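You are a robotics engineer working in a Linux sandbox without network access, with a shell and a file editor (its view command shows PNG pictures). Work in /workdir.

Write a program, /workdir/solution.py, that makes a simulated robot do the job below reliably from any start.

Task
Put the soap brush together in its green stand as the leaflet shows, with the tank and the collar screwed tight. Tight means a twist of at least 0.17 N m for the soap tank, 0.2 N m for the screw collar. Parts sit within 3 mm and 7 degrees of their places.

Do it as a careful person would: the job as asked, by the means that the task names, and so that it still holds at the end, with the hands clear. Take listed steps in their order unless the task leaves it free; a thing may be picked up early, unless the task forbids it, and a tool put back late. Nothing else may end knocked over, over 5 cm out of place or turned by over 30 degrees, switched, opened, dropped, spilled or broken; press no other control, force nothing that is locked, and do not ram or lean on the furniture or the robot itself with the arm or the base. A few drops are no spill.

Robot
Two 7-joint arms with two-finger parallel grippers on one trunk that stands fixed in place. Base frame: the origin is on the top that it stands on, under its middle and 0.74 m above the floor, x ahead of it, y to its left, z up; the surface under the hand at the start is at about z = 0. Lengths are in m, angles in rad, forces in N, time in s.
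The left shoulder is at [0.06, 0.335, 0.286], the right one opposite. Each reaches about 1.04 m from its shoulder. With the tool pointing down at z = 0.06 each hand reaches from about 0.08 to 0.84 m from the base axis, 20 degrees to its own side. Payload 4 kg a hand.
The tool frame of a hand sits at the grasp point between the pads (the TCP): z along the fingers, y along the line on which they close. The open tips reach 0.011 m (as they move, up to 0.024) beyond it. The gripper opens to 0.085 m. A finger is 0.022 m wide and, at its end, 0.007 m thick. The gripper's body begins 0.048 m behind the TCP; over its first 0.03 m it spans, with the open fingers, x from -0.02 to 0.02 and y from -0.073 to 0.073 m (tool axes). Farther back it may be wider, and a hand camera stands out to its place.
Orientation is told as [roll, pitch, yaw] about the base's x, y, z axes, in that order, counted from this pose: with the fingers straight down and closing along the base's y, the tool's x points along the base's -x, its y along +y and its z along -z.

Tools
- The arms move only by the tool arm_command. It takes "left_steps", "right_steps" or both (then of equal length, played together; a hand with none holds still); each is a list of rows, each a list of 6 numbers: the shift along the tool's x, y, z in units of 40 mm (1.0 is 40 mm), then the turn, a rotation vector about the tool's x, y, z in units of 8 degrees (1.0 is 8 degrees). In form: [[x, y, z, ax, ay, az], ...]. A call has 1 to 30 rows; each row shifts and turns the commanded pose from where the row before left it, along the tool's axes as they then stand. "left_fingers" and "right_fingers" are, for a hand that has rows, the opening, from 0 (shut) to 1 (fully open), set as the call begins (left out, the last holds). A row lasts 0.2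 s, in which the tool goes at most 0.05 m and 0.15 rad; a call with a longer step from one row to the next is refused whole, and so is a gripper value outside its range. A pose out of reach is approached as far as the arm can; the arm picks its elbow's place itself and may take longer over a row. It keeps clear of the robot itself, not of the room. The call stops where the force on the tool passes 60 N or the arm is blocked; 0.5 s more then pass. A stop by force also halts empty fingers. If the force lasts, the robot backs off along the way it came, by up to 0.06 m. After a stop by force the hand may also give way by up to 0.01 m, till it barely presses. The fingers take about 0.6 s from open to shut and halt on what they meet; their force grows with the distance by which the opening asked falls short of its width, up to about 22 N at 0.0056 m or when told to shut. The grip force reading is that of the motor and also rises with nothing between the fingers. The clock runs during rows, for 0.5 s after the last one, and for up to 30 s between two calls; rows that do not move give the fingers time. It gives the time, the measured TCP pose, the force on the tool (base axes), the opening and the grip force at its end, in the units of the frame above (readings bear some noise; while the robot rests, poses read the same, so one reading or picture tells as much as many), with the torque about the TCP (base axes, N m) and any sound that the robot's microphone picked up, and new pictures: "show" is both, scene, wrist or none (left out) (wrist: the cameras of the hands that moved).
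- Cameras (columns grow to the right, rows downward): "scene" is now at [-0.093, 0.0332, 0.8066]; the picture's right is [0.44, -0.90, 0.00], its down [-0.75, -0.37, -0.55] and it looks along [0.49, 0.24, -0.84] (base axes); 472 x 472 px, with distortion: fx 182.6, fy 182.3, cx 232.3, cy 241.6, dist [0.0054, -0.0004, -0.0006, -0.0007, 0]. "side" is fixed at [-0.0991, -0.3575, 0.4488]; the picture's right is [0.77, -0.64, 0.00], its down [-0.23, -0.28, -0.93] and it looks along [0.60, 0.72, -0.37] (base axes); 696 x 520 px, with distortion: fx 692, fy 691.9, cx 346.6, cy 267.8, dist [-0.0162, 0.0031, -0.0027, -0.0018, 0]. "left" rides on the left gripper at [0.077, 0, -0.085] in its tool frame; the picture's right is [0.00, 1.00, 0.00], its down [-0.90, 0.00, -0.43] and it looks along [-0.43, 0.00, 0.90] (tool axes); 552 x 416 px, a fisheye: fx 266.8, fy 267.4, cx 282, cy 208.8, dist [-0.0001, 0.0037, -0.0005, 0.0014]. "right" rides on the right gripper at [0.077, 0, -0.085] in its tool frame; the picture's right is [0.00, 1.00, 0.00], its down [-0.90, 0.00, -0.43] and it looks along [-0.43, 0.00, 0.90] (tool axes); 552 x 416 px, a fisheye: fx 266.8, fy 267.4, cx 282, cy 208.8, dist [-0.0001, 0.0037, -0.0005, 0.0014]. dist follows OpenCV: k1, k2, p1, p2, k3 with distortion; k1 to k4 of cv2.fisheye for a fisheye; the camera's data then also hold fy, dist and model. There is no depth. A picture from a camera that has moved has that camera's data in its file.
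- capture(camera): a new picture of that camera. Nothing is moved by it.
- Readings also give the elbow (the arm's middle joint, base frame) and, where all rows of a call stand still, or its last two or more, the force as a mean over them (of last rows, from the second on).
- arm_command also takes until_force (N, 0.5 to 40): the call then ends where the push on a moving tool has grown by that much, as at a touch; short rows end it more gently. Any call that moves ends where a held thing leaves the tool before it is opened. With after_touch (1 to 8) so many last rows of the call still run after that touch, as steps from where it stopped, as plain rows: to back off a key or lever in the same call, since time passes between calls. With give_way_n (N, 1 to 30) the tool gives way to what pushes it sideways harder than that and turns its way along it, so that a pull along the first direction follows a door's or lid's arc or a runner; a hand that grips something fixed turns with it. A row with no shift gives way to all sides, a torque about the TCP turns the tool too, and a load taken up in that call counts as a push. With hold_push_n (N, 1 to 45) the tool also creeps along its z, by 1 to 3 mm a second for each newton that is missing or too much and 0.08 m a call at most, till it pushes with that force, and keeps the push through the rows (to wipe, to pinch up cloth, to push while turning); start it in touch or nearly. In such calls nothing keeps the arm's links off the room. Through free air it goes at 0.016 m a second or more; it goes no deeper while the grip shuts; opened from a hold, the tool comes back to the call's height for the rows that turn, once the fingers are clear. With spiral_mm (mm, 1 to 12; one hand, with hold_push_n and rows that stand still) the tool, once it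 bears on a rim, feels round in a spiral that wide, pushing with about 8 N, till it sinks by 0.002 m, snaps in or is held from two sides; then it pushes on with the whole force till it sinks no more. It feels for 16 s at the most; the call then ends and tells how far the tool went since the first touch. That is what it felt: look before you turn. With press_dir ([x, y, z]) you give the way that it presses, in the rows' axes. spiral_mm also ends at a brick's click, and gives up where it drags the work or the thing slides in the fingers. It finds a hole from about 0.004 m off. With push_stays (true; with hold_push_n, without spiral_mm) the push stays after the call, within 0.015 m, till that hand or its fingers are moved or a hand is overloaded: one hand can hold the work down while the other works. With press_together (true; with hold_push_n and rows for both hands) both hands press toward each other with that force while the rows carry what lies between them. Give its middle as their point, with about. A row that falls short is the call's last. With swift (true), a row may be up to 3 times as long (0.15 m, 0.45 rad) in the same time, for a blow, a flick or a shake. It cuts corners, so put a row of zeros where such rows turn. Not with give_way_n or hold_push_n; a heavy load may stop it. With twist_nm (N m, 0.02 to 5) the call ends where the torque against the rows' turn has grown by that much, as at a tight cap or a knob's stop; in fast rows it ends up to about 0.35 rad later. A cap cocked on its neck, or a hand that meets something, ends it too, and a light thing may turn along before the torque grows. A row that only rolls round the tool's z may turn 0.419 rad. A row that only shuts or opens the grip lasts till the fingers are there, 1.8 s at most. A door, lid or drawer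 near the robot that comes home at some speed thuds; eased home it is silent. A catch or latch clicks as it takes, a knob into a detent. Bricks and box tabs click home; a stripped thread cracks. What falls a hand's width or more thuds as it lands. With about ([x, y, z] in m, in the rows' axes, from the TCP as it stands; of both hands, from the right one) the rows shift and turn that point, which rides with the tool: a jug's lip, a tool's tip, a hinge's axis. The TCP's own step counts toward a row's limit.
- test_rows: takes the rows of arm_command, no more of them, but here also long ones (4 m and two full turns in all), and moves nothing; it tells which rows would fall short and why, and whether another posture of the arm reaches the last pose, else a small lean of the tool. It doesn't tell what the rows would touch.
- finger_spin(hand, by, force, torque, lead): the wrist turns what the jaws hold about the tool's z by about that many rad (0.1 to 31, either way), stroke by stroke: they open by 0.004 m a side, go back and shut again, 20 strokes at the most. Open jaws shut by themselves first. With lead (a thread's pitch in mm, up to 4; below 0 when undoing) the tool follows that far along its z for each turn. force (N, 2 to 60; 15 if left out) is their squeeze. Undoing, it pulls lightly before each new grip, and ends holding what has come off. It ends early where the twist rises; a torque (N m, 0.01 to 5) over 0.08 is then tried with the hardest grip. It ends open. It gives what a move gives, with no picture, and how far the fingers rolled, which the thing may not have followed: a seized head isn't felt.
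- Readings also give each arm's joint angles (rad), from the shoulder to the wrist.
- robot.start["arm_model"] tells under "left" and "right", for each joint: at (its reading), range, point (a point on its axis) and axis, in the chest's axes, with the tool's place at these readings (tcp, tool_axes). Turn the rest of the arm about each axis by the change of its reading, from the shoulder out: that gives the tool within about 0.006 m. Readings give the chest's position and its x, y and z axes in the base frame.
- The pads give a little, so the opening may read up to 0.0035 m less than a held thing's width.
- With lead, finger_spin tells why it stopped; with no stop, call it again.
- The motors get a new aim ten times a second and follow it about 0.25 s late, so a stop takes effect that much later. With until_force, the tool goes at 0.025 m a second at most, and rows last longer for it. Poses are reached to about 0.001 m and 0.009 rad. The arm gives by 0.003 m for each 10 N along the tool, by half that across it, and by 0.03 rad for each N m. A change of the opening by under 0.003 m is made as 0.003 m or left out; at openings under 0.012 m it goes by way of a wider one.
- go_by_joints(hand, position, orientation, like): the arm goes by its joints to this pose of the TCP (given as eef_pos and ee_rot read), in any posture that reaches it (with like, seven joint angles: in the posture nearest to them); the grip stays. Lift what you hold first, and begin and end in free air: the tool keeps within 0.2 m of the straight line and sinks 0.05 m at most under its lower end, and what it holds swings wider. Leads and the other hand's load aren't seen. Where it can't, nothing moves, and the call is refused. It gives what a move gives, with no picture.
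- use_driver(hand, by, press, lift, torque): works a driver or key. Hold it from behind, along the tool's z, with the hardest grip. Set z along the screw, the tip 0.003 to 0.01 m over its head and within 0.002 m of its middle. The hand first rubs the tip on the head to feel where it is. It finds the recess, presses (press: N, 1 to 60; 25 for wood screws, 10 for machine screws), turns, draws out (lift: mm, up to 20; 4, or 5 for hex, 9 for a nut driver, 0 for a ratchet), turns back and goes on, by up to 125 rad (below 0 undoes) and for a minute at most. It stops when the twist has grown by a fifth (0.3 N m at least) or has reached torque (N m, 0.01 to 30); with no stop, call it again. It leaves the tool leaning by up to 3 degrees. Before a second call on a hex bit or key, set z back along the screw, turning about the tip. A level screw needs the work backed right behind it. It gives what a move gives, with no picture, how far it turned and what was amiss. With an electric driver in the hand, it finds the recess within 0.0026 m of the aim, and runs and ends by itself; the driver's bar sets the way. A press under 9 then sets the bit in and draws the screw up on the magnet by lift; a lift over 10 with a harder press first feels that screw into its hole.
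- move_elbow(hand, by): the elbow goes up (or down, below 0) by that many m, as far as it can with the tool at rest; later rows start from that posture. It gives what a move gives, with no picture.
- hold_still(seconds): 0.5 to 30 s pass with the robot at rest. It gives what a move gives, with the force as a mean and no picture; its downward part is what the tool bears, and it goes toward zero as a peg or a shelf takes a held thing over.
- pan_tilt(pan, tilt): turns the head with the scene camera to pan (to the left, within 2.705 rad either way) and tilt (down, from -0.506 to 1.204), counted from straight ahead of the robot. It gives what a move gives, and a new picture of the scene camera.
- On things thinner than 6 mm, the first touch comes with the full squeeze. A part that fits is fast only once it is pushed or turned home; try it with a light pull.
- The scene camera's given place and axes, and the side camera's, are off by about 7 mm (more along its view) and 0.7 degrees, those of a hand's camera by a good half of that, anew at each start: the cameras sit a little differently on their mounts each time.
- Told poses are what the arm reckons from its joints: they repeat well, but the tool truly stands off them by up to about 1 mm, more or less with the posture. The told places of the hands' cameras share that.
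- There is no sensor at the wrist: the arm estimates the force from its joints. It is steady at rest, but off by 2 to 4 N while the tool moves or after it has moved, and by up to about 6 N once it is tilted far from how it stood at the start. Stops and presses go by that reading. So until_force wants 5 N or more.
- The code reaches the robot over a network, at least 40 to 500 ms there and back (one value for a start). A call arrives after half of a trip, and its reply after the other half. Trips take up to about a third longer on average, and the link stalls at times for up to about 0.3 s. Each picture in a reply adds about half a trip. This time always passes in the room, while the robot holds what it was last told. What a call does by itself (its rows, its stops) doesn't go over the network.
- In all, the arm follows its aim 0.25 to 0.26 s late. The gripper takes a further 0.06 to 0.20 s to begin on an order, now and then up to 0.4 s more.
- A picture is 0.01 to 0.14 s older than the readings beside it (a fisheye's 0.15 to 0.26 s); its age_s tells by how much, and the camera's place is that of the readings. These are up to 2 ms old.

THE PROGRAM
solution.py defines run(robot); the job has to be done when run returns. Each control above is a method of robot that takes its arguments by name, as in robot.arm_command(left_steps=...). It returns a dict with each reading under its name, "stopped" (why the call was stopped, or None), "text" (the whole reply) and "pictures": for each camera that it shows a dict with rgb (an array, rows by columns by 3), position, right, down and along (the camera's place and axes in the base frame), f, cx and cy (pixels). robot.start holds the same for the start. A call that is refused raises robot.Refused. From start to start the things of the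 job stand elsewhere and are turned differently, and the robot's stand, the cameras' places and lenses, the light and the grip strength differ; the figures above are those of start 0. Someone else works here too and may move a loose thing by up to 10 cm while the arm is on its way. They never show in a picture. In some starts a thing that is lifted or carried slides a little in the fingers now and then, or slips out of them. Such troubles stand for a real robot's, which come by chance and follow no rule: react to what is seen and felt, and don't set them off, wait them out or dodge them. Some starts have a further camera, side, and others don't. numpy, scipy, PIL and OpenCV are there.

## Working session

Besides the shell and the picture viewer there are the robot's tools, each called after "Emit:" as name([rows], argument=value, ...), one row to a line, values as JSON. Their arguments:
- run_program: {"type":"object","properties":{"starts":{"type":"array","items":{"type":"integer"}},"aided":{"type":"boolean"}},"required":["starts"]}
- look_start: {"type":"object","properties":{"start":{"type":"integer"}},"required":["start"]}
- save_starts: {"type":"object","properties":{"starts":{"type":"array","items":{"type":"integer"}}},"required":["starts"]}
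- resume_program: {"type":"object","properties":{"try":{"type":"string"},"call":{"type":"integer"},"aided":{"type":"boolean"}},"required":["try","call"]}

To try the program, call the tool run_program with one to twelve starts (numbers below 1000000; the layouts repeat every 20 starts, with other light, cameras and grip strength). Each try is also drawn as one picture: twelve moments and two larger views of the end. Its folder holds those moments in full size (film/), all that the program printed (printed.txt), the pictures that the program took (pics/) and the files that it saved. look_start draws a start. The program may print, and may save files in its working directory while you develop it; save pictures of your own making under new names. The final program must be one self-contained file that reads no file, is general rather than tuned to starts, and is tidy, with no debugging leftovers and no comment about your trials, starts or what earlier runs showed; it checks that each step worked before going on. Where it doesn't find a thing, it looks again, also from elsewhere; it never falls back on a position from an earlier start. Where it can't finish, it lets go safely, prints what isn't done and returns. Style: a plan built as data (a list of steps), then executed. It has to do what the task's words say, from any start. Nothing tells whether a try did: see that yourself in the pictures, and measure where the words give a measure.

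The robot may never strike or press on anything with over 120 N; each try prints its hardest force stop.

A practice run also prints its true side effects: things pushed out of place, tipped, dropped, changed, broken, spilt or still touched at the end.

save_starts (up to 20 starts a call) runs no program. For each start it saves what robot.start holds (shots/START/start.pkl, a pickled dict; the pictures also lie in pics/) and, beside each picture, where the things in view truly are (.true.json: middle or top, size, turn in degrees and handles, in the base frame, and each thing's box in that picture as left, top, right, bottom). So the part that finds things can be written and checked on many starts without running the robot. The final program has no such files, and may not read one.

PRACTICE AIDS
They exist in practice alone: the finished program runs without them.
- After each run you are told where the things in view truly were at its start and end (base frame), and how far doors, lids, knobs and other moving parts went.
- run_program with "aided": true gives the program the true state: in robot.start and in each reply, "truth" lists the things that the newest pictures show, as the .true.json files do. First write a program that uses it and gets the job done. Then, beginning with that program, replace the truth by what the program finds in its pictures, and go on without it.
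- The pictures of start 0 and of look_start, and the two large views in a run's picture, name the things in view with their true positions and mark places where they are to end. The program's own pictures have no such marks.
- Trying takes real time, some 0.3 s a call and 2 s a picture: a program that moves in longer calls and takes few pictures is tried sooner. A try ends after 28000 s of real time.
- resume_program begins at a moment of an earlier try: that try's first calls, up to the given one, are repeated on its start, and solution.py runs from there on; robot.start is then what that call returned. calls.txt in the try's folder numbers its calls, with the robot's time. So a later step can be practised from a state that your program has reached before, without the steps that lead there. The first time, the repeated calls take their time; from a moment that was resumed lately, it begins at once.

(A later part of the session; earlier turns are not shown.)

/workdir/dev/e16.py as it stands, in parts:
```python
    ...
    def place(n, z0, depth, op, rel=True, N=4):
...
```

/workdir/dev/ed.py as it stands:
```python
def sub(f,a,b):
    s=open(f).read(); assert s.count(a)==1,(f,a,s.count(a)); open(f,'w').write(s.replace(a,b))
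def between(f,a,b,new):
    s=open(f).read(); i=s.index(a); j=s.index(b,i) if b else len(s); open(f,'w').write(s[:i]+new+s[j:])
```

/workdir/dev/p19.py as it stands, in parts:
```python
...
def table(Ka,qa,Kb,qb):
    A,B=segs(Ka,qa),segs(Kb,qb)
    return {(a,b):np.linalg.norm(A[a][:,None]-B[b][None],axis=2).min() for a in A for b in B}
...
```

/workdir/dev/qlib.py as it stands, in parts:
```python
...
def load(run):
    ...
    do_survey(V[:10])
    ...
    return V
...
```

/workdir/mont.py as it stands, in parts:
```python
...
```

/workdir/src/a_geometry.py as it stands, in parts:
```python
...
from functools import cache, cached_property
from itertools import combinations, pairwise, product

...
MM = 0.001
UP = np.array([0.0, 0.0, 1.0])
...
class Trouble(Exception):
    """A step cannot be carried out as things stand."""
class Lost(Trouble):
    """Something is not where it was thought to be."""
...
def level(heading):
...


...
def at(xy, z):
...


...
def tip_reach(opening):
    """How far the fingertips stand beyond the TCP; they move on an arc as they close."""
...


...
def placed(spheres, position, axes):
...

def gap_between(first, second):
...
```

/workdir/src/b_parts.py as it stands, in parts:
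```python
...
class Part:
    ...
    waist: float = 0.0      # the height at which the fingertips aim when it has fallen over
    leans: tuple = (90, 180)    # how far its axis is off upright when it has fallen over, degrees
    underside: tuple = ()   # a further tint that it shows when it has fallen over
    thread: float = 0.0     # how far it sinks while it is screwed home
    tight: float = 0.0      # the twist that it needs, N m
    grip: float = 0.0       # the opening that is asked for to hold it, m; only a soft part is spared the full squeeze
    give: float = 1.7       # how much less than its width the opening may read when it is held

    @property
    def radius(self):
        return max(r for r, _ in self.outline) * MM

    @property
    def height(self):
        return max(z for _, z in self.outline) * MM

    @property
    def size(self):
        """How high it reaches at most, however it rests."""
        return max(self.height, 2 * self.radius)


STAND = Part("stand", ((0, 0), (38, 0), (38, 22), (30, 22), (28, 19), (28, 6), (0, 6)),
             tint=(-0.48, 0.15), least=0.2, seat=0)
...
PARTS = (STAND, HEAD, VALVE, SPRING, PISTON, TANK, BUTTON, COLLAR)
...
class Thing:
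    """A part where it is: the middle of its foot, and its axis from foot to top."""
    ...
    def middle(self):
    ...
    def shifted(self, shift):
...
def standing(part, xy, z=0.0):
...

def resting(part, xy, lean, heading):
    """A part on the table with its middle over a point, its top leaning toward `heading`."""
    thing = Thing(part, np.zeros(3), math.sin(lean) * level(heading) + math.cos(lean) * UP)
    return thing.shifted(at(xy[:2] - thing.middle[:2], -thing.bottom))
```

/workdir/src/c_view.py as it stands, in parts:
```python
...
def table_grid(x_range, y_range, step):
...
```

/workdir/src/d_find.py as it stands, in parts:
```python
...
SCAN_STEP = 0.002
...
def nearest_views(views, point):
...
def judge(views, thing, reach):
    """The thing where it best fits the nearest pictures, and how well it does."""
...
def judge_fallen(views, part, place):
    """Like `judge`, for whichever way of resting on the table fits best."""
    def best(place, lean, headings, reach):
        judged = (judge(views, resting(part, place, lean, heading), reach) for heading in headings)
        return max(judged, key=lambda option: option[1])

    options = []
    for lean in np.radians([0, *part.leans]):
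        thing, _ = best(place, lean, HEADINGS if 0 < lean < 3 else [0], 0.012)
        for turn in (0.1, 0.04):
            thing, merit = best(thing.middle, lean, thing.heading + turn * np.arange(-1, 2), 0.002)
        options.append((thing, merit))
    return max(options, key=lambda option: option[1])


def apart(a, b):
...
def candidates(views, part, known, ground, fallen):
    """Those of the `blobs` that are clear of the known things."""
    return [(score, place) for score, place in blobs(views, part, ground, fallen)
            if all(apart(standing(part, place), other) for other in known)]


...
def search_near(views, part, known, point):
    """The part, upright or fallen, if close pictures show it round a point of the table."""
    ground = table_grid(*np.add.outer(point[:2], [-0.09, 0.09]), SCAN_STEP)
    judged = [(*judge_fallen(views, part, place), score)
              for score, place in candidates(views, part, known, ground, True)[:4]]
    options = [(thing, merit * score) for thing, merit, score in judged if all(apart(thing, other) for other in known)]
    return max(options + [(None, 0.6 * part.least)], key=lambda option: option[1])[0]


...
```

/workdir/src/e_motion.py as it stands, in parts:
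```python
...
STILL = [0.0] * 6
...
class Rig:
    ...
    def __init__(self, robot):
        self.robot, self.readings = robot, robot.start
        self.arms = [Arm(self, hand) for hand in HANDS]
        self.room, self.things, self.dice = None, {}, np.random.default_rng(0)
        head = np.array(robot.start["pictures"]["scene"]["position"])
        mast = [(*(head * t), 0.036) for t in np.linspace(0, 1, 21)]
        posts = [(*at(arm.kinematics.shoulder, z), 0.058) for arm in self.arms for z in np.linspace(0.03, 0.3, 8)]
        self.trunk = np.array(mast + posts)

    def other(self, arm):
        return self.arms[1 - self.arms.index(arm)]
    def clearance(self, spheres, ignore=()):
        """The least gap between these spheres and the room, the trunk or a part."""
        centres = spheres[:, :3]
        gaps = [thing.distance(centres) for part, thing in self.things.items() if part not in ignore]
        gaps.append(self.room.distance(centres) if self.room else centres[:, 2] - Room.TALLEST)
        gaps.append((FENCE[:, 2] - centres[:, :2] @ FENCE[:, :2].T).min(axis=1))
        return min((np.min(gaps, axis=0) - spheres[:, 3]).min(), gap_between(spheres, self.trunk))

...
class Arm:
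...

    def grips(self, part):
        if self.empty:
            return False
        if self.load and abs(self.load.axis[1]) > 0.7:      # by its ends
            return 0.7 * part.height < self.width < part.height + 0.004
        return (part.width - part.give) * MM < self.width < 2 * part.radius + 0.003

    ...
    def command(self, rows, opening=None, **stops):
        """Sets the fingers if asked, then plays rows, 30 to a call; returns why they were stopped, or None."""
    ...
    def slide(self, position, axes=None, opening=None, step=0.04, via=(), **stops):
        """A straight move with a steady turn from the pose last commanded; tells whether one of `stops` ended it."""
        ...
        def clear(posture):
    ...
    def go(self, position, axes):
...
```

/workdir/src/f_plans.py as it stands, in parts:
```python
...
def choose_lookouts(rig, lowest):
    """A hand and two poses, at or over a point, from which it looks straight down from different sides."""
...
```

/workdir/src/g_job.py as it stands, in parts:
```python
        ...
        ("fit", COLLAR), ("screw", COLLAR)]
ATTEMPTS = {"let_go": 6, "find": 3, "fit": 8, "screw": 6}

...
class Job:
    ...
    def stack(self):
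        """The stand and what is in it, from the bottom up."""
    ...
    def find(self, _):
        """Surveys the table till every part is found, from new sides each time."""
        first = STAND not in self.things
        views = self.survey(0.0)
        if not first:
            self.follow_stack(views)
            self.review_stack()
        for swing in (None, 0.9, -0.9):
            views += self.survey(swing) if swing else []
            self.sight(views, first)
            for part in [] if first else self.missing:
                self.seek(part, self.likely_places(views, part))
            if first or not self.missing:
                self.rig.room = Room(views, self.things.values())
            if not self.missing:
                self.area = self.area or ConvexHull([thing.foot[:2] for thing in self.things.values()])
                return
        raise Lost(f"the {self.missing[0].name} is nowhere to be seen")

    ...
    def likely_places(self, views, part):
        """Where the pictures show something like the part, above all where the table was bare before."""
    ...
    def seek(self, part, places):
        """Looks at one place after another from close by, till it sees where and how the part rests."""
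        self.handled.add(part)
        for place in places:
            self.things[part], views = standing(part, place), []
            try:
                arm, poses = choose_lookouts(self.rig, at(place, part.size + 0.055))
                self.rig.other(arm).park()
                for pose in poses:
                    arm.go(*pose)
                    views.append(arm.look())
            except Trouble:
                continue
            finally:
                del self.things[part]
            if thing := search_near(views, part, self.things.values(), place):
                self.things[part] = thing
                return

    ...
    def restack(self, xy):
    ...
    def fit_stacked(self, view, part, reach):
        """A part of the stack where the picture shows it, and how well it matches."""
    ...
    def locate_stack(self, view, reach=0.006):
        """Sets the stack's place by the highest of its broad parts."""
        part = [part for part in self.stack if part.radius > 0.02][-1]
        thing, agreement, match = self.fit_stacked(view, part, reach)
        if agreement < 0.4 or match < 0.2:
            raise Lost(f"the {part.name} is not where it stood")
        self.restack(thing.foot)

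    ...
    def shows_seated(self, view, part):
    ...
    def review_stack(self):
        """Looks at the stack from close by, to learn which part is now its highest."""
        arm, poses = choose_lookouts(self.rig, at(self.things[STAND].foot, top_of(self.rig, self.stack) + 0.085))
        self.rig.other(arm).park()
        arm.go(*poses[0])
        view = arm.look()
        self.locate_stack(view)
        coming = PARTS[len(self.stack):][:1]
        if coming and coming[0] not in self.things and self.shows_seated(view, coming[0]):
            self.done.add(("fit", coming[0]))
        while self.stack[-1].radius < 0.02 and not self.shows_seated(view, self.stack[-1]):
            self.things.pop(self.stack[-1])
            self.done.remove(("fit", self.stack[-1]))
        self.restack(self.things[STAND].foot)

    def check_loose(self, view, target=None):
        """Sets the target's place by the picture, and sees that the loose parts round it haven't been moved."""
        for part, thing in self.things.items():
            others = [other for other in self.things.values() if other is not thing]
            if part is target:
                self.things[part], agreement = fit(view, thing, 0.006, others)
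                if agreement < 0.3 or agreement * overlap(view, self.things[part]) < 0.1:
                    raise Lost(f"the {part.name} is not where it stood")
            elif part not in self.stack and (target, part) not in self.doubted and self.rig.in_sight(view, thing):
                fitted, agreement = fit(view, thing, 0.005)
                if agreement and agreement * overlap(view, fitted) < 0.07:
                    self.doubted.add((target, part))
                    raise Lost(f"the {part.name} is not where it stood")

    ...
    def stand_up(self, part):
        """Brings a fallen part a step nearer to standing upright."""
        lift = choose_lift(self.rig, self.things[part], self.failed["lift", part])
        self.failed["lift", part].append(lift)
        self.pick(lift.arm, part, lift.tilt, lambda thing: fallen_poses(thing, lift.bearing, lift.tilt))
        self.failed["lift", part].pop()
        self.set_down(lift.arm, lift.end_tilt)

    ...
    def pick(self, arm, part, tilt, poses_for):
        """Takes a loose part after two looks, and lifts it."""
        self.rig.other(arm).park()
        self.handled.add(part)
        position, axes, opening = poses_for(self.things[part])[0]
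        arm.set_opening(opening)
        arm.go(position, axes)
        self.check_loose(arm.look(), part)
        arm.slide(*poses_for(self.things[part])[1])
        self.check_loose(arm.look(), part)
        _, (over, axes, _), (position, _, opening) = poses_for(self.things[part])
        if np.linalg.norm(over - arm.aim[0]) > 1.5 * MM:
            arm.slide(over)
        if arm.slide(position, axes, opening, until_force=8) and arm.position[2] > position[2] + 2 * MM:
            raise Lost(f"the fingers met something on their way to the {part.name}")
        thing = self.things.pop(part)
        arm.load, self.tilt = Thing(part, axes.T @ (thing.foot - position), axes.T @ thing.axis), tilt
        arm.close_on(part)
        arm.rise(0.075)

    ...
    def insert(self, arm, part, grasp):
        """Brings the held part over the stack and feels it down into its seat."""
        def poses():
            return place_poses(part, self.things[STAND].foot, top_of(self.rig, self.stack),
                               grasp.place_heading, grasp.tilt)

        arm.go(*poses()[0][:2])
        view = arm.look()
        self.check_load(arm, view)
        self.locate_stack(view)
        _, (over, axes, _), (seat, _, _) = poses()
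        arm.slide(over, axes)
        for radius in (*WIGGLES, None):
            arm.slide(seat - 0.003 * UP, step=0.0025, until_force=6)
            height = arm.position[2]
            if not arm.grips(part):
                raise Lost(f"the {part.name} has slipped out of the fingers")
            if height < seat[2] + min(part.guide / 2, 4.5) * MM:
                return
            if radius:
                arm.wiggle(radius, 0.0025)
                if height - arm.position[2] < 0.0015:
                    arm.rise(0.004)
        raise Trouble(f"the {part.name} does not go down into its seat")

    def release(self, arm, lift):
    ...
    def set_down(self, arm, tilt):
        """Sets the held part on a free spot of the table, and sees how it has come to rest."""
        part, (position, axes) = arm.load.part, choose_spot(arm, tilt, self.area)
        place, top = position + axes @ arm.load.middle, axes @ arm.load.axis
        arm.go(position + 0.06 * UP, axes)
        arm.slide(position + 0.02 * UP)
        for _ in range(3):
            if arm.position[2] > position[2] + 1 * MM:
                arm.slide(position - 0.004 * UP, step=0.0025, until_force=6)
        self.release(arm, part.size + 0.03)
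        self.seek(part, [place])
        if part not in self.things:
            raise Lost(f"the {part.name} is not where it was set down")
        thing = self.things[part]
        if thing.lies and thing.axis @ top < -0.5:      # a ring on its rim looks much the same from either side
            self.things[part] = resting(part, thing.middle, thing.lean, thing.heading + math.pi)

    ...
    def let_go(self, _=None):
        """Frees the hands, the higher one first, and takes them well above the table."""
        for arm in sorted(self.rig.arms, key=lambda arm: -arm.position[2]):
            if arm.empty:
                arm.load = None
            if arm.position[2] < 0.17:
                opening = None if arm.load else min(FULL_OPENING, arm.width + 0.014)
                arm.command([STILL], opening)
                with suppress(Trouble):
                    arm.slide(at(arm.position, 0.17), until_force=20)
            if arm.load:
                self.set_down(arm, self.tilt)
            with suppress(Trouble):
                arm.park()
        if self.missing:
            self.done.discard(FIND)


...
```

```bash
cd /workdir && cat dev/build.sh dev/ed.py dev/lay.py dev/wrap.py dev/recorder.py dev/lib.py dev/qlib.py; ls; ls dev; ls runs 2>/dev/null | tail -5
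```

```text
#!/bin/bash
cd /workdir
if [ "$1" = final ]; then cat src/[a-z]_*.py > solution.py; else cat src/[a-z]_*.py dev/recorder.py dev/wrap.py $1 > solution.py; fi
python -c "import ast;ast.parse(open('/workdir/solution.py').read())"; wc -l solution.py; date
def sub(f,a,b):
    s=open(f).read(); assert s.count(a)==1,(f,a,s.count(a)); open(f,'w').write(s.replace(a,b))
def between(f,a,b,new):
    s=open(f).read(); i=s.index(a); j=s.index(b,i) if b else len(s); open(f,'w').write(s[:i]+new+s[j:])

def meddle(R):
    """lays the parts down (some on their heads) before the job begins"""
    global PLAN
    def lay(job, part):
        thing = job.things[part]; rig = job.rig
        if not thing.lean:
            opts = [(m, arm, h) for arm in rig.arms for m, h, q in ways(arm, lambda h: pick_poses(thing, h, -0.33), [part])]
            m, arm, h = max(opts, key=lambda o: o[0] - 0.002 * o[1].parked)
            poses = lambda t: pick_poses(t, h, -0.33)
        elif thing.lies:
            opts = [(g, arm) for arm in rig.arms for q, g in [follow(arm, fallen_poses(thing, math.pi, -0.33), [part])] if q]
            if not opts: return
            m, arm = max(opts, key=lambda o: o[0]); poses = lambda t: fallen_poses(t, math.pi, -0.33)
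        else: return
        if m < 0.002: return
        job.pick(arm, part, -0.33, poses); job.set_down(arm, FLATTEST)
    Job.lay = Job.flip = lay
    ATTEMPTS.update(lay=2, flip=2); globals()['CAP'] = 1700
    flips = (BUTTON, COLLAR, PISTON)
    PLAN = [s for verb, p in PLAN for s in ([('lay', p)] + [('flip', p)] * (p in flips)) * (verb == 'fit') + [(verb, p)]]

_run = run
def run(robot):
    import builtins, traceback
    R = Recorder(robot); g = globals()
    def say(*a): builtins.print(R.n, *a); R.note('PRINT', *a)
    g['print'] = say
    def tagged(name):
        f = getattr(Job, name)
        def call(job, *a):
            R.tag = name + ' ' + ' '.join(x.name for x in a if isinstance(x, Part)); R.note('==', R.tag); R.job = job
            return f(job, *a)
        setattr(Job, name, call)
    for name in ('find', 'review_stack', 'pick', 'insert', 'release', 'set_down', 'seek', 'screw', 'tighten', 'let_go', 'stand_up'):
        if hasattr(Job, name): tagged(name)
    def noted(owner, name, show):
        f = owner[name] if isinstance(owner, dict) else getattr(owner, name)
        def call(*a):
            out = f(*a); R.note('  #', name, show(out, *a)); return out
        owner.__setitem__(name, call) if isinstance(owner, dict) else setattr(owner, name, call)
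    def err(t):
        x = [x for n, x in R.truth.items() if TRUE[n] is t.part]
        return np.round((t.middle - x[0]['centre']) * 1000, 1) if x else np.round(t.middle * 1000)
    noted(g, 'misfit', lambda o, *a: round(o, 3))
    noted(g, 'choose_grasp', lambda o, *a: (o.arm.hand, round(float(o.merit), 3), o.tilt, round(float(o.pick_heading), 2), round(float(o.place_heading), 2)))
    noted(g, 'choose_hold', lambda o, *a: (o.holder.hand, round(float(o.merit), 3), round(float(o.heading), 2), o.holder_posture.round(2).tolist()))
    noted(g, 'choose_lift', lambda o, *a: (o.arm.hand, round(float(o.merit), 3), round(float(o.bearing), 2), o.tilt, round(float(o.end_tilt), 2)))
    noted(g, 'judge_fallen', lambda o, *a: '%s %s l%.0f h%.0f %.2f' % (o[0].part.name, err(o[0]), math.degrees(o[0].lean), math.degrees(o[0].heading), o[1]))
    noted(g, 'search_near', lambda o, *a: o and '%s l%.0f h%.0f' % (err(o), math.degrees(o.lean), math.degrees(o.heading)))
    noted(Job, 'fit_stacked', lambda o, *a: '%s %s %.2f %.2f' % (o[0].part.name, err(o[0]), o[1], o[2]))
    noted(Job, 'sight', lambda o, job, *a: ' '.join('%s%s' % (p.name.split()[-1], err(t)) for p, t in job.things.items()))
    noted(Job, 'check_loose', lambda o, job, view, target=None: target and err(job.things[target]))
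    noted(Job, 'twist', lambda o, job, *a: '%.2f %s' % (o, [round(math.degrees(x)) for x in job.turned.values()]))
    if 'meddle' in g: meddle(R)
    try: _run(R)
    except Exception: say(traceback.format_exc()[-1500:])
    say('t=%.0f wall=%.0f' % (R.last['time_s'], _time.time() - R.t0))


# ---- development only: records calls and pictures, and replays them on a resume
import pickle, time as _time, os as _os
TRUE = dict(zip(["brush stand","bristle head","soap valve","pump spring","pump piston","soap tank","pump button","screw collar"], PARTS))
def _pack(o):
    return {**o, 'pictures': {c: {**p, 'rgb': cv2.imencode('.png', p['rgb'])[1].tobytes()} for c, p in (o.get('pictures') or {}).items()}}
def _unpack(o):
    return {**o, 'pictures': {c: {**p, 'rgb': cv2.imdecode(np.frombuffer(p['rgb'], np.uint8), -1)} for c, p in o['pictures'].items()}}
def _records(path):
    with open(path, 'rb') as f:
        while True:
            try: yield pickle.load(f)
            except EOFError: return
class Recorder:
    def __init__(s, robot, replay=None):
        s.r = robot; s.start = robot.start; s.Refused = robot.Refused; s.n = 0; s.t0 = _time.time()
        s.log = open('log.txt', 'w', buffering=1); s.out = open('replies.pkl', 'wb'); s.truth = {}; s.tag = ''; s.seen = {}; s.old = []
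        if replay or s.start.get('time_s') != 0:
            run, call = replay or open('/workdir/dev/resume.txt').read().split()
            s.old = [x for x in _records('/workdir/runs/%s/replies.pkl' % run) if x['n'] <= int(call)]
            s.start = _unpack(s.old.pop(0)['reply'])
        s.last = s.start; s.note_truth(s.start)
        pickle.dump(dict(n=0, name='start', reply=_pack(s.start)), s.out)
    def note(s, *a): s.log.write(" ".join(map(str, a)) + "\n")
    def note_truth(s, o):
        for x in o.get('truth') or []:
            if x['name'] in TRUE: s.truth[x['name']] = x
    def changes(s):
        out = []
        for n, x in s.truth.items():
            now = (*[round(v * 1000) for v in x['centre']], round(x['yaw']), x['tilt'])
            if s.seen.get(n) != now: out.append('%s%s' % (n.split()[1], str(now).replace(' ', ''))); s.seen[n] = now
        return ' '.join(out)
    def __getattr__(s, name):
        def call(**k):
            s.n += 1
            if _time.time() - s.t0 > globals().get('CAP', 4000): raise SystemError('wall cap')
            try:
                if s.old:
                    x = s.old.pop(0); assert x['name'] == name, ('replay differs', s.n, name, x['name'])
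                    if x['reply'] is None: raise s.Refused('replayed')
                    o = _unpack(x['reply'])
                else: o = getattr(s.r, name)(**k)
            except s.Refused as e:
                pickle.dump(dict(n=s.n, name=name, args=k, reply=None), s.out); s.note(s.n, name, 'REFUSED', e); raise
            s.note_truth(o)
            if 'time_s' in o: s.last = o
            pickle.dump(dict(n=s.n, name=name, args=k, tag=s.tag, reply=_pack(o), truth=dict(s.truth), readings={a: b for a, b in s.last.items() if a.startswith(HANDS)}), s.out); s.out.flush()
            if name == 'capture': s.note(s.n, 'PIC', k['camera'], s.tag, 'wall %.0f' % (_time.time() - s.t0), s.changes())
            elif 'time_s' in o:
                h = k.get('hand') or ('left' if 'left_steps' in k else 'right')
                opts = ' '.join('%s=%.3g' % (a.split('_')[-1], b) for a, b in k.items() if isinstance(b, (int, float)))
                extra = [l for l in o['text'].split('\n') if l and not l.startswith(('stopped', 'left_', 'right_', 'chest', 'head', 'time', 'left joints', 'right joints'))]
                s.note(s.n, 't%.0f' % o['time_s'], name[:3], h[0], len(k.get(h + '_steps', ())), opts, *np.round(np.array(o[h + '_eef_pos']) * 1000, 1), 'r', *o[h + '_ee_rot'], 'F', *o[h + '_wrist_force'], 'Tz', o[h + '_torque'][2], 'w', o[h + '_width'], o[h + '_finger_force'], 'q3', o[h + '_joint angles'][2], ('STOP ' + o['stopped'][8:].split('; the commanded')[0].replace('the force on the tool changed by as much as was asked', 'force')) if o['stopped'] else '', extra or '', s.changes())
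            return o
        return call
import glob, pickle, sys, os
sys.path.insert(0, '/workdir')
from mont import mont
for f in sorted(glob.glob('/workdir/src/[a-z]_*.py')):
    exec(compile(open(f).read(), f, 'exec'))
TRUE = dict(zip(["brush stand","bristle head","soap valve","pump spring","pump piston","soap tank","pump button","screw collar"], PARTS))
def true_things(t):
    return {TRUE[x['name']]: standing(TRUE[x['name']], x['centre'], x['foot_top_z'][0]) for x in (t or []) if x['name'] in TRUE}
def survey_views(s):
    S = pickle.load(open(f'/workdir/runs/020_start{s}/survey.pkl', 'rb'))
    V = []; T = {}; C = {}
    for x in S:
        T.update(true_things(x['truth']))
        if x['hand'] == 'scene': continue
        p, R = np.array(x['pos']), axes_from_angles(x['rot']); v = View(x['pic'], C.setdefault(x['hand'], Camera(x['pic'], p, R)), p, R, 0.0851)
        v.rgb = x['pic']['rgb']; v.hand = x['hand']; V.append(v)
    return V, T
SS = [0,1,2,4,5,7,8,10,12,14,15,17]
def height_picture(room, things):
    im = cv2.applyColorMap((room.heights / 0.28 * 255).astype(np.uint8), cv2.COLORMAP_TURBO)
    im = cv2.resize(im, None, fx=3, fy=3, interpolation=cv2.INTER_NEAREST)
    for t in things:
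        cv2.circle(im, (int((t.foot[1] - room.Y[0]) / room.CELL * 3 + 1.5), int((t.foot[0] - room.X[0]) / room.CELL * 3 + 1.5)), int(t.part.radius / room.CELL * 3), (255, 255, 255), 1)
    return im[::-1, ::-1].copy()
exec(open('/workdir/dev/recorder.py').read())
def records(run): return list(_records(f'/workdir/runs/{run}/replies.pkl'))
def rec_view(x, C):
    h = x['args']['camera']; r = x['readings']; pic = _unpack(x['reply'])['pictures'][h]
    p, R = np.array(r[h + '_eef_pos']), axes_from_angles(r[h + '_ee_rot'])
    v = View(pic, C.setdefault(h, Camera(pic, p, R)), p, R, r[h + '_width'])
    v.rgb = pic['rgb']; v.hand = h; v.tag = x['tag']; v.n = x['n']; v.truth = {TRUE[n]: t for n, t in x['truth'].items()}; v.width = r[h + '_width']
    return v
def true_thing(part, x):
    return Thing(part, np.array(x['centre']) - UP * part.height / 2, UP)
def crop(v, point, half, scale, draw=None):
    c = np.round(v.project(np.array(point))).astype(int)
    im = cv2.copyMakeBorder(v.rgb[..., ::-1].copy(), 400, 400, 400, 400, cv2.BORDER_CONSTANT)
    c = np.clip(c, -200, 700)
    im = im[c[1] + 400 - half:c[1] + 400 + half, c[0] + 400 - half:c[0] + 400 + half]
    im = cv2.resize(im, None, fx=scale, fy=scale, interpolation=cv2.INTER_CUBIC)
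    for pts, col in draw or ():
        for p in (pts - c + half + 0.5) * scale - 0.5:
            cv2.circle(im, (int(round(p[0])), int(round(p[1]))), 1, col, -1)
    return im
def best_offset(sk, reach, step=1.0):
    g=np.arange(-reach,reach+1e-6,step); G=np.dstack(np.meshgrid(g,g)).reshape(-1,2)
    o=G[np.argmax(sk.strength(sk.pixels+G[:,None]))]
    for st in (0.4,0.12):
        g=np.arange(-3,4)*st; G=o+np.dstack(np.meshgrid(g,g)).reshape(-1,2)
        o=G[np.argmax(sk.strength(sk.pixels+G[:,None]))]
    return o, sk.agreement((sk.pixels+o)[None])[0]
import time
def run_survey(run):
    C={}; R=[x for x in records(run) if x['name']=='capture']; V=[rec_view(x, C) for x in R[:10]]
    return V,{p:true_thing(p,t) for p,t in V[-1].truth.items()}
LAY={s:f'026_start{s}' for s in (1,2,3,7)}; LAY.update({s%20:f'027_start{s}' for s in (6,9,11,13,16,18,19,32)})
def all_surveys():
    for s in range(20):
        yield (s,*(run_survey(LAY[s]) if s in LAY else survey_views(s)))
def do_survey(V):
    calibrate(V,[])
    F=search(V,[p for p in PARTS if p.radius>0.012],[],0.01)
    calibrate(V,list(F.values()))
    F.update(search(V,[p for p in PARTS if p not in F],list(F.values()),0.004))
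    return F
exec(open('/workdir/dev/lib.py').read())
def load(run):
    C={}; V=[rec_view(x,C) for x in records(run) if x['name']=='capture']
    do_survey(V[:10])
    for v in V: v.remount()
    return V
def show(t): return '(%.0f,%.0f) l%.0f h%.0f'%(*(t.middle[:2]*1000),math.degrees(t.lean),math.degrees(t.heading))
dev
m.png
mont.py
pics
runs
shots
show.py
solution.py
src
start0
t1.py
t2.py
t3.py
t4.py
v
base.py
build.sh
cal.pkl
e1.py
e10.py
e11.py
e12.py
e13.py
e14.py
e15.py
e16.py
e17.py
e2.py
e3.py
e4.py
e5.py
e6.py
e7.py
e8.py
e9.py
ed.py
fingercams.pkl
hops.py
job_aided.py
job_survey.py
kin.py
lay.py
layouts.pkl
lib.py
mock.py
mounts.pkl
out.png
p1.py
p10.py
p11.py
p12.py
p13.py
p14.py
p15.py
p16.py
p17.py
p18.py
p19.py
p2.py
p20.py
p21.py
p22.py
p23.py
p24.py
p3.py
p4.py
p5.py
p6.py
p7.py
p8.py
p9.py
q1.py
q2.py
q3.py
q4.py
q5.py
q6.py
q7.py
qlib.py
r1.py
recorder.py
rooms.pkl
rooms_min.pkl
survey.py
tw.py
wrap.py
x1.py
038_start113
038_start114
038_start115
038_start92
038_start95
```

```bash
cd /workdir && cat dev/mock.py; nproc; free -g
```

```text
exec(open('/workdir/dev/lib.py').read())
class Mock:
    class Refused(Exception): pass
    def __init__(s, layout):
        s.start = pickle.load(open(f'/workdir/shots/{layout}/start.pkl','rb'))
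        s.K = {h: Kinematics(s.start, h) for h in HANDS}; s.q = {h: np.array(s.start[h+'_joint angles']) for h in HANDS}
        s.w = {h: 0.085 for h in HANDS}; s.cmd = {h: s.K[h].forward(s.q[h])[:2] for h in HANDS}; s.t = 0; s.grab = 0; s.calls = 0; s.pics = 0
    def reply(s):
        o = {'stopped': None, 'time_s': s.t}; s.t += 0.3; s.calls += 1
        for h in HANDS:
            p, R = s.K[h].forward(s.q[h])[:2]
            o.update({h+'_eef_pos': p, h+'_ee_rot': angles_from_axes(R), h+'_joint angles': s.q[h], h+'_width': s.w[h], h+'_finger_force': 20.0, h+'_torque': np.zeros(3), h+'_wrist_force': np.zeros(3)})
        return o
    def go_by_joints(s, hand, position, orientation, like):
        o = [h for h in HANDS if h != hand][0]; sp = lambda h, q: link_spheres(s.K[h].forward(q)[2], s.K[h].forward(q)[0])
        g = min(gap_between(sp(hand, q), sp(o, s.q[o])) for q in np.linspace(s.q[hand], like, 6))
        if g < 0.005: print('close arms', hand, round(g, 3))
        d = np.abs(np.array(like) - s.q[hand]); s.t += 1.4 + 2.2 * d.max()
        s.q[hand] = np.array(like); s.cmd[hand] = s.K[hand].forward(s.q[hand])[:2]; return s.reply()
    def arm_command(s, **k):
        h = 'left' if 'left_steps' in k else 'right'; p, R = s.cmd[h]
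        if h + '_fingers' in k:
            w = k[h + '_fingers'] * 0.085; s.t += 0.6
            s.w[h] = (HEAD if R[2, 2] > -0.5 and s.grab.thread else s.grab).width * MM if w < 0.019 else w
        for r in np.array(k[h + '_steps']):
            assert np.linalg.norm(r[:3]) * 0.04 <= 0.05 and np.linalg.norm(r[3:]) * ROW_TURN <= 0.15, r
            p = p + R @ r[:3] * 0.04; R = R @ Rotation.from_rotvec(r[3:] * ROW_TURN).as_matrix()
            s.t += max(0.2, np.linalg.norm(r[:3]) * 0.04 / 0.025 if 'until_force' in k else 0)
            q = s.K[h].refine(p, R, s.q[h])
            if q is not None and s.K[h].margin(q) > 0: s.q[h] = q
        s.t += 0.5; s.cmd[h] = p, R; return s.reply()
    def hold_still(s, seconds): s.t += seconds; return s.reply()
def mock_run(layout, rooms, edit=None, verbose=True):
    global choose_grasp, choose_hold
    M = Mock(layout); heights, field, feet = rooms[layout]; notes = []
    def look(arm): M.pics += 1; M.t += 0.5
    def find(job, _):
        job.survey(0.0); job.rig.room = Room.__new__(Room); job.rig.room.field = field.astype(np.float32)
        job.things.update({p: standing(p, f) for p, f in zip(PARTS, feet) if p not in job.stack[1:]})
        job.area = ConvexHull(np.array(feet)[:, :2])
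        if edit: edit(job)
    Arm.look = look; Job.find = find; Job.locate_stack = lambda *a: None; Job.check_loose = lambda *a: None; Job.check_load = lambda *a: None
    Job.shows_seated = lambda *a: True; Job.feels = lambda job, *a: job.turned[M.grab] > 12.4
    g0, h0, r0 = choose_grasp, choose_hold, Arm.route
    def g(rig, thing, *a): M.grab = thing.part; x = g0(rig, thing, *a); notes.append('%s%s%.0f' % (x.arm.hand[0], '' if not x.tilt else '(%.2f)' % x.tilt, x.merit * 1000)); return x
    def h(rig, part, *a): x = h0(rig, part, *a); notes.append('HOLD-%s%.0f/q3=%.1f,q5=%.1f,s%.1f' % (x.holder.hand[0], x.merit * 1000, x.holder_posture[2], x.holder_posture[4], x.stroke)); return x
    def r(arm, goal):
        st = r0(arm, goal)
        if len(st) > 5: notes.append('hops%d' % len(st))
        return st
    choose_grasp, choose_hold, Arm.route = g, h, r
    t0 = time.time()
    try: run(M)
    finally: choose_grasp, choose_hold, Arm.route = g0, h0, r0
    print(layout, 't=%.0f' % M.t, 'calls', M.calls, 'pics', M.pics, 'cpu %.0f' % (time.time() - t0), *notes)
if __name__ == '__main__':
    rooms = pickle.load(open(sys.argv[1], 'rb'))
    for l in map(int, sys.argv[2:]): mock_run(l, rooms)
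2
               total        used        free      shared  buff/cache   available
Mem:               3           0           3           0           0           3
Swap:              0           0           0
```

```bash
cd /workdir && grep -n "PRINT\|head(" runs/038_start108/log.txt | cut -c1-260 | head -30; echo; grep -n "PRINT\|tank(" runs/038_start114/log.txt | cut -c1-260 | head -50
```

```text
2:1 t1 arm l 2  493.1 567.7 320.4 r 0.0 0.0 0.0 F 2.0 -0.2 -1.0 Tz 0.01 w 0.0851 0.0 q3 0.63   stand(163,209,11,-77,0) head(371,430,19,-171,0) valve(364,199,13,85,0) spring(467,287,13,158,0) piston(433,375,14,70,0) button(190,106,10,-101,0) tank(326,63,26,82,0
42:37 t72 arm r 3 fingers=0.934 367.0 424.5 69.6 r 0.0 0.351 -2.1 F 1.5 0.0 2.1 Tz 0.21 w 0.0792 0.1 q3 0.002   head(314,413,19,-177,0)
43:38 PIC right pick bristle head wall 95 head(312,412,19,-177,0)
44:PRINT Setback: the bristle head is not where it stood.
128:103 t207 arm r 2 fingers=0 305.9 408.3 40.6 r -0.004 0.352 -2.618 F 0.6 0.3 2.0 Tz 0.39 w 0.0536 43.1 q3 0.007   head(313,412,19,-177,0)
129:104 t208 arm r 2  305.8 407.6 114.9 r -0.002 0.352 -2.618 F 1.2 -1.5 0.5 Tz 0.38 w 0.0536 43.7 q3 0.0   head(312,411,94,-177,0)
131:105 t211 go_ r 0  318.6 340.2 398.5 r -0.284 0.546 -2.669 F 1.0 0.2 -0.6 Tz 0.57 w 0.0536 43.5 q3 -0.019   head(326,351,380,-174,18)
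132:106 t212 go_ r 0  234.4 234.0 389.8 r -0.092 0.494 -2.32 F 0.5 1.5 1.0 Tz 0.29 w 0.0536 43.5 q3 0.003   head(240,243,370,-158,9)
133:107 t214 go_ r 0  139.8 166.9 339.9 r 0.0 0.351 -2.089 F 0.4 1.5 3.0 Tz 0.23 w 0.0536 43.6 q3 -0.024   head(144,173,318,-147,0)
134:108 t215 go_ r 0  157.0 184.7 249.5 r 0.04 0.359 -2.114 F 2.4 0.0 -2.4 Tz 0.47 w 0.0 25.4 q3 -0.005 STOP (right hand): the held thing left the tool ['heard: thud'] head(163,213,28,-77,170)
135:PRINT Setback: the right arm was stopped (right hand): the held thing left the tool; the commanded pose is now the measured one.
179:PRINT Setback: the stand is nowhere to be seen.
221:PRINT Setback: the stand is nowhere to be seen.
263:PRINT Setback: the stand is nowhere to be seen.
268:PRINT Not done: fit the bristle head, fit the soap valve, fit the pump spring, fit the pump piston, fit the soap tank, screw the soap tank, fit the pump button, fit the screw collar, screw the screw collar.
269:PRINT t=413 wall=426

2:1 t1 arm l 1  469.3 415.3 319.8 r 0.0 -0.002 -0.001 F -0.6 0.0 0.3 Tz -0.27 w 0.0851 0.0 q3 0.644   stand(217,182,11,-4,0) head(231,81,19,-161,0) valve(443,158,13,-15,0) spring(299,255,13,177,0) piston(337,-33,14,-105,0) button(300,203,10,115,0) tank(402,92,
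148:99 t156 arm r 2  402.3 92.2 116.3 r -0.002 0.0 -2.094 F -2.6 -0.8 -1.3 Tz 0.08 w 0.052 19.8 q3 -0.026   tank(402,92,98,-11,0)
150:100 t159 arm r 12  206.3 142.4 164.1 r 0.002 0.004 -1.831 F 0.4 -2.0 -1.1 Tz 0.08 w 0.052 20.2 q3 -0.12   tank(206,142,146,4,1)
154:102 t160 arm r 2  216.3 182.1 146.4 r 0.0 0.004 -1.831 F -1.2 -0.6 -1.6 Tz 0.04 w 0.052 19.7 q3 -0.089   tank(216,182,128,4,1)
155:103 t166 arm r 28 force=6 216.1 182.4 84.8 r 0.0 0.004 -1.831 F -0.3 0.4 -0.7 Tz 0.1 w 0.052 19.8 q3 -0.087 STOP in row 28 (right hand): force  head(216,182,25,-161,0) valve(216,182,47,-1,0) spring(215,182,63,159,0) piston(215,181,80,-76,0) tank(216,182,66
157:105 t169 arm r 1  217.0 181.7 85.0 r 0.002 0.0 -1.831 F -0.2 0.6 -2.7 Tz 0.04 w 0.052 19.5 q3 -0.086   head(217,181,25,-161,1) valve(216,181,47,-1,1) spring(216,181,63,159,1) piston(215,181,80,-76,1) tank(217,181,66,4,1)
158:106 t170 arm r 4 force=6 217.2 182.1 84.9 r 0.002 0.0 -1.831 F -0.4 -0.4 -1.0 Tz 0.05 w 0.052 19.6 q3 -0.086 STOP in row 4 (right hand): force  valve(217,181,47,-1,1) piston(216,181,80,-76,1) tank(217,182,66,4,1)
160:108 t173 arm r 1  216.2 182.1 85.2 r 0.003 0.002 -1.831 F -0.4 0.8 -3.0 Tz 0.09 w 0.052 19.8 q3 -0.086   head(216,181,25,-161,1) valve(216,181,47,-1,1) spring(215,181,63,159,1) piston(215,181,80,-76,1) tank(216,182,67,4,1)
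161:109 t174 arm r 4 force=6 216.6 182.3 85.0 r 0.003 0.002 -1.833 F -0.7 0.1 -1.4 Tz 0.07 w 0.052 19.6 q3 -0.087 STOP in row 4 (right hand): force  head(217,181,25,-161,1) tank(216,182,66,4,1)
162:110 t177 arm r 8  216.8 182.4 84.5 r -0.002 0.002 -1.831 F -1.2 -1.1 3.2 Tz 0.05 w 0.052 19.5 q3 -0.091   head(217,181,25,-161,0) valve(216,181,47,-1,0) spring(216,181,63,159,0) piston(216,181,80,-76,0) tank(217,182,66,4,0)
163:111 t178 arm r 1  216.7 182.1 86.2 r 0.003 0.0 -1.831 F -0.5 -0.3 -1.4 Tz -0.07 w 0.052 19.8 q3 -0.089   head(217,181,27,-161,1) valve(216,181,48,-1,1) spring(216,181,65,159,1) piston(215,181,82,-76,1) tank(217,182,68,4,1)
164:112 t179 arm r 4 force=6 217.2 182.3 84.8 r 0.002 0.0 -1.831 F -0.4 -1.3 -0.2 Tz -0.07 w 0.052 20.5 q3 -0.089 STOP in row 4 (right hand): force  head(217,181,25,-161,1) valve(217,181,47,-1,1) spring(216,182,63,159,1) piston(216,181,80,-76,1) tank(217,182,6
165:113 t181 arm r 8  217.4 182.0 84.4 r 0.002 -0.002 -1.832 F 0.6 -2.6 3.1 Tz 0.02 w 0.0515 19.6 q3 -0.091   head(217,181,25,-161,0) valve(217,181,47,-1,0) spring(216,181,63,159,0) piston(216,181,80,-76,0) tank(217,181,66,3,0)
166:114 t182 arm r 1  216.0 182.3 85.8 r 0.003 0.002 -1.831 F 0.1 -1.1 -1.7 Tz -0.05 w 0.0515 19.5 q3 -0.091   head(216,182,27,-161,0) valve(216,182,48,-1,0) spring(215,182,65,159,0) piston(215,181,82,-76,0) tank(216,182,68,3,0)
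167:115 t183 arm r 4 force=6 216.4 182.4 84.6 r 0.002 0.002 -1.832 F 0.2 -1.1 -0.6 Tz 0.05 w 0.0515 20.0 q3 -0.091 STOP in row 4 (right hand): force  head(216,182,25,-162,0) valve(216,182,47,-1,0) spring(215,182,63,159,0) piston(215,181,80,-76,0) tank(216,182,
168:116 t185 arm r 8  217.3 182.7 84.2 r 0.002 0.002 -1.832 F -0.9 -0.8 3.0 Tz 0.03 w 0.0515 20.4 q3 -0.093   head(217,183,25,-163,0) valve(217,182,47,-3,0) spring(216,182,63,157,0) piston(216,182,80,-78,0) tank(217,183,66,3,0)
169:117 t186 arm r 1  216.2 182.0 85.1 r 0.002 0.0 -1.831 F -1.3 -0.9 -1.2 Tz -0.01 w 0.0515 19.1 q3 -0.093   head(216,182,26,-163,0) valve(216,181,47,-3,0) spring(215,181,64,157,0) piston(215,181,81,-78,0) tank(216,182,67,3,0)
170:118 t188 arm r 4 force=6 216.7 182.5 84.5 r 0.002 0.002 -1.831 F -1.3 -1.1 -0.7 Tz 0.01 w 0.0515 20.0 q3 -0.094 STOP in row 4 (right hand): force  head(217,182,25,-163,0) valve(216,182,47,-3,0) spring(215,182,63,157,0) piston(215,181,80,-78,0) tank(216,182
171:PRINT Setback: the soap tank does not go down into its seat.
174:120 t192 arm r 3 force=20 216.6 182.9 170.6 r 0.002 0.002 -1.831 F -1.2 -0.6 -2.4 Tz 0.04 w 0.0515 19.7 q3 -0.11   head(216,182,111,-163,0) valve(216,182,133,-3,0) spring(215,182,149,157,0) piston(215,181,166,-78,0) tank(216,182,152,3,0)
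176:121 t196 arm r 8  350.0 100.0 100.5 r -0.002 -0.002 -2.095 F -1.4 -1.5 -0.7 Tz 0.04 w 0.0515 19.3 q3 -0.049   head(349,100,41,-178,0) valve(349,100,63,-18,0) spring(348,100,79,142,0) piston(348,99,96,-93,0) tank(350,100,82,-12,0)
177:122 t197 arm r 1  351.4 101.9 67.7 r 0.0 0.005 -2.093 F -1.5 -3.5 12.2 Tz 0.28 w 0.0513 19.2 q3 -0.047   head(351,101,19,-180,0) valve(351,101,41,-23,1) spring(351,101,57,137,1) piston(351,102,74,-99,1) tank(351,101,60,-18,0)
178:123 t198 arm r 10 force=6 350.8 100.7 67.3 r 0.001 0.003 -2.093 F -1.0 -1.9 -1.6 Tz 0.03 w 0.0508 18.2 q3 -0.047 STOP in row 3 (right hand): force  head(350,99,21,180,0) valve(350,99,42,-23,0) spring(349,99,59,137,0) piston(350,100,76,-99,0) tank(350,99,62
179:124 t199 arm r 13 force=6 350.3 100.1 65.6 r 0.001 0.003 -2.093 F -1.3 -1.8 0.0 Tz -0.05 w 0.0508 18.5 q3 -0.047 STOP in row 4 (right hand): force  head(349,98,19,180,0) valve(350,98,41,-23,0) spring(349,98,57,137,0) piston(349,99,74,-99,0) tank(349,99,60,
191:PRINT Setback: the soap tank is not where it was set down.
238:PRINT Setback: the stand is nowhere to be seen.
281:PRINT Setback: the stand is nowhere to be seen.
322:PRINT Setback: the stand is nowhere to be seen.
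327:PRINT Not done: fit the soap tank, screw the soap tank, fit the pump button, fit the screw collar, screw the screw collar.
328:PRINT t=410 wall=486
```

```bash
cd /workdir && cp -r src /tmp/src_bak_038 && cat > /tmp/e.py <<'EOF'
exec(open('/workdir/dev/ed.py').read())
A,B,C,E,F,M,P,G=['/workdir/src/'+x+'.py' for x in 'a_geometry b_parts c_view d_edges d_find e_motion f_plans g_job'.split()]
# 1. a threaded part that has caught is let go rather than pulled up
sub(G,'''        raise Trouble(f"the {part.name} does not go down into its seat")
''','''        if not part.thread or height > seat[2] + 2 * part.guide * MM:       # a thread may have caught: don't pull on it
            raise Trouble(f"the {part.name} does not go down into its seat")
''')
# 2. let the fingers settle before judging them empty
sub(G,'''            if arm.empty:
                arm.load = None
''','''            if arm.load:
                arm.command([STILL] * 4)
            if arm.empty:
                arm.load = None
''')
# 3. felt obstacles
sub(M,'''        self.trunk = np.array(mast + posts)
''','''        self.trunk = np.array(mast + posts)
        self.felt = []          # spheres where the fingers have met something that the pictures don't show
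''')
sub(M,'gap_between(spheres, self.trunk))','gap_between(spheres, np.vstack([self.trunk, *self.felt])))')
sub(M,'''"""The least gap between these spheres and the room, the trunk or a part."""''','''"""The least gap between these spheres and the room, the trunk, a part or what has been felt."""''')
sub(M,'''    def grips(self, part):''','''    def fingertips(self):
        """Spheres just under the two fingertips."""
        tips = np.array([(0, side * (self.width / 2 + 0.004), tip_reach(self.width), 0.006) for side in (-1, 1)])
        return placed(tips, self.position - 0.006 * UP, self.axes)

    def grips(self, part):''')
sub(G,'''            raise Lost(f"the fingers met something on their way to the {part.name}")
        thing = self.things.pop(part)
''','''            self.rig.felt.append(arm.fingertips())
            raise Lost(f"the fingers met something on their way to the {part.name}")
        self.rig.felt.clear()
        thing = self.things.pop(part)
''')
sub(G,'''        self.failed["lift", part].pop()
''','''        self.failed["lift", part].clear()
''')
# 4. parts that have come to rest on the stack
sub(B,'''def resting(part, xy, lean, heading):
    """A part on the table with its middle over a point, its top leaning toward `heading`."""
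    thing = Thing(part, np.zeros(3), math.sin(lean) * level(heading) + math.cos(lean) * UP)
    return thing.shifted(at(xy[:2] - thing.middle[:2], -thing.bottom))''','''def resting(part, point, lean, heading):
    """A part that rests at a point's height with its middle over it, its top leaning toward `heading`."""
    thing = Thing(part, np.zeros(3), math.sin(lean) * level(heading) + math.cos(lean) * UP)
    return thing.shifted(point - at(thing.middle, thing.bottom))''')
sub(F,'''    """Like `judge`, for whichever way of resting on the table fits best."""
    def best(place, lean, headings, reach):
        judged = (judge(views, resting(part, place, lean, heading), reach) for heading in headings)''','''    """Like `judge`, for whichever way of resting at the place fits best."""
    def best(xy, lean, headings, reach):
        judged = (judge(views, resting(part, at(xy, place[2]), lean, heading), reach) for heading in headings)''')
sub(F,'''            if all(apart(standing(part, place), other) for other in known)]''','''            if all(apart(Thing(part, place, UP), other) for other in known)]''')
sub(F,'''    """The part, upright or fallen, if close pictures show it round a point of the table."""
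    ground = table_grid(*np.add.outer(point[:2], [-0.09, 0.09]), SCAN_STEP)
''','''    """The part, upright or fallen, if close pictures show it round a point and resting at that height."""
    ground = table_grid(*np.add.outer(point[:2], [-0.09, 0.09]), SCAN_STEP) + point[2] * UP
''')
sub(G,'''            for part in [] if first else self.missing:
                self.seek(part, self.likely_places(views, part))
''','''            for part in [] if first else self.missing:
                self.seek(part, self.likely_places(views, part) + ([self.perch] if swing else []))
''')
sub(G,'''    @property
    def missing(self):''','''    @property
    def broadest(self):
        """The highest broad part of the stack."""
        return [part for part in self.stack if part.radius > 0.02][-1]

    @property
    def perch(self):
        """Where a part that fell on the stack would rest."""
        return self.things[self.broadest].foot + (self.broadest.height - 0.009) * UP

    @property
    def missing(self):''')
sub(G,'''            self.things[part], views = standing(part, place), []
            try:
                arm, poses = choose_lookouts(self.rig, at(place, part.size + 0.055))''','''            self.things[part], views = Thing(part, place, UP), []
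            try:
                arm, poses = choose_lookouts(self.rig, place + (part.size + 0.055) * UP)''')
sub(G,'''            if thing := search_near(views, part, self.things.values(), place):''','''            known = [thing for other, thing in self.things.items() if not (place[2] and other in self.stack)]
            if thing := search_near(views, part, known, place):''')
sub(G,'''        """Sets the stack's place by the highest of its broad parts."""
        part = [part for part in self.stack if part.radius > 0.02][-1]
        thing, agreement, match = self.fit_stacked(view, part, reach)
        if agreement < 0.4 or match < 0.2:
            raise Lost(f"the {part.name} is not where it stood")''','''        """Sets the stack's place by the highest of its broad parts."""
        thing, agreement, match = self.fit_stacked(view, self.broadest, reach)
        if agreement < 0.4 or match < 0.1:
            raise Lost(f"the {self.broadest.name} is not where it stood")''')
sub(G,'''        part = [part for part in self.stack if part.radius > 0.02][-1]
        for reach in (0.01, 0.12):
            fits = [self.fit_stacked(view, part, reach) for view in nearest_views(views, self.things[part].middle)]
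            feet = [thing.foot for thing, agreement, match in fits if agreement > 0.35 and match > 0.3]''','''        part = self.broadest
        for reach, least in ((0.01, 0.3), (0.12, 0.3), (0.01, 0.12)):       # last, for a stack that something covers
            fits = [self.fit_stacked(view, part, reach) for view in nearest_views(views, self.things[part].middle)]
            feet = [thing.foot for thing, agreement, match in fits if agreement > 0.35 and match > least]''')
between(G,'''        coming = PARTS[len(self.stack):][:1]''','''    def check_loose''','''        sure, unseen = self.broadest, takewhile(lambda part: part not in self.things, PARTS[len(self.stack):])
        self.done |= {("fit", part) for part in unseen}
        self.restack(self.things[STAND].foot)
        while self.stack[-1] is not sure and not self.shows_seated(view, self.stack[-1]):
            self.things.pop(self.stack[-1])
            self.done.remove(("fit", self.stack[-1]))

''')
sub(A,'pairwise, product','pairwise, product, takewhile')
sub(G,'''        place, top = position + axes @ arm.load.middle, axes @ arm.load.axis
        arm.go(position + 0.06 * UP, axes)
        arm.slide(position + 0.02 * UP)
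''','''        place, top = at(position + axes @ arm.load.middle, 0), axes @ arm.load.axis
        arm.go(position + 0.06 * UP, axes)
        arm.slide(position + 0.02 * UP, until_force=8)
''')
sub(G,'resting(part, thing.middle, thing.lean, thing.heading + math.pi)','resting(part, at(thing.middle, 0), thing.lean, thing.heading + math.pi)')
sub(G,'''{"let_go": 6, "find": 3, "fit": 8, "screw": 6}''','''{"let_go": 10, "find": 4, "fit": 15, "screw": 6}''')
EOF
python /tmp/e.py && grep -n "resting(\|standing(" src/*.py | cut -c1-170; sed -i 's/radius > 0.02\],\[\],0.01)/radius>0.012],[],0.01,{})/' dev/lib.py; sed -i 's/if p.radius>0.012\],\[\],0.01)/if p.radius>0.012],[],0.01,{})/; s/list(F.values()),0.004))/list(F.values()),0.004,{}))/' dev/lib.py; tail -7 dev/lib.py
```

```text
src/b_parts.py:110:def standing(part, xy, z=0.0):
src/b_parts.py:114:def resting(part, point, lean, heading):
src/d_find.py:85:        judged = (judge(views, resting(part, at(xy, place[2]), lean, heading), reach) for heading in headings)
src/d_find.py:114:        judged = [(*judge(views, standing(part, place), reach), score)
src/g_job.py:133:        return standing(part, self.things[STAND].foot, part.seat * MM + lift)
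src/g_job.py:136:        self.things[STAND] = standing(STAND, xy)
src/g_job.py:301:            self.things[part] = resting(part, at(thing.middle, 0), thing.lean, thing.heading + math.pi)
        yield (s,*(run_survey(LAY[s]) if s in LAY else survey_views(s)))
def do_survey(V):
    calibrate(V,[])
    F=search(V,[p for p in PARTS if p.radius>0.012],[],0.01,{})
    calibrate(V,list(F.values()))
    F.update(search(V,[p for p in PARTS if p not in F],list(F.values()),0.004,{}))
    return F
```

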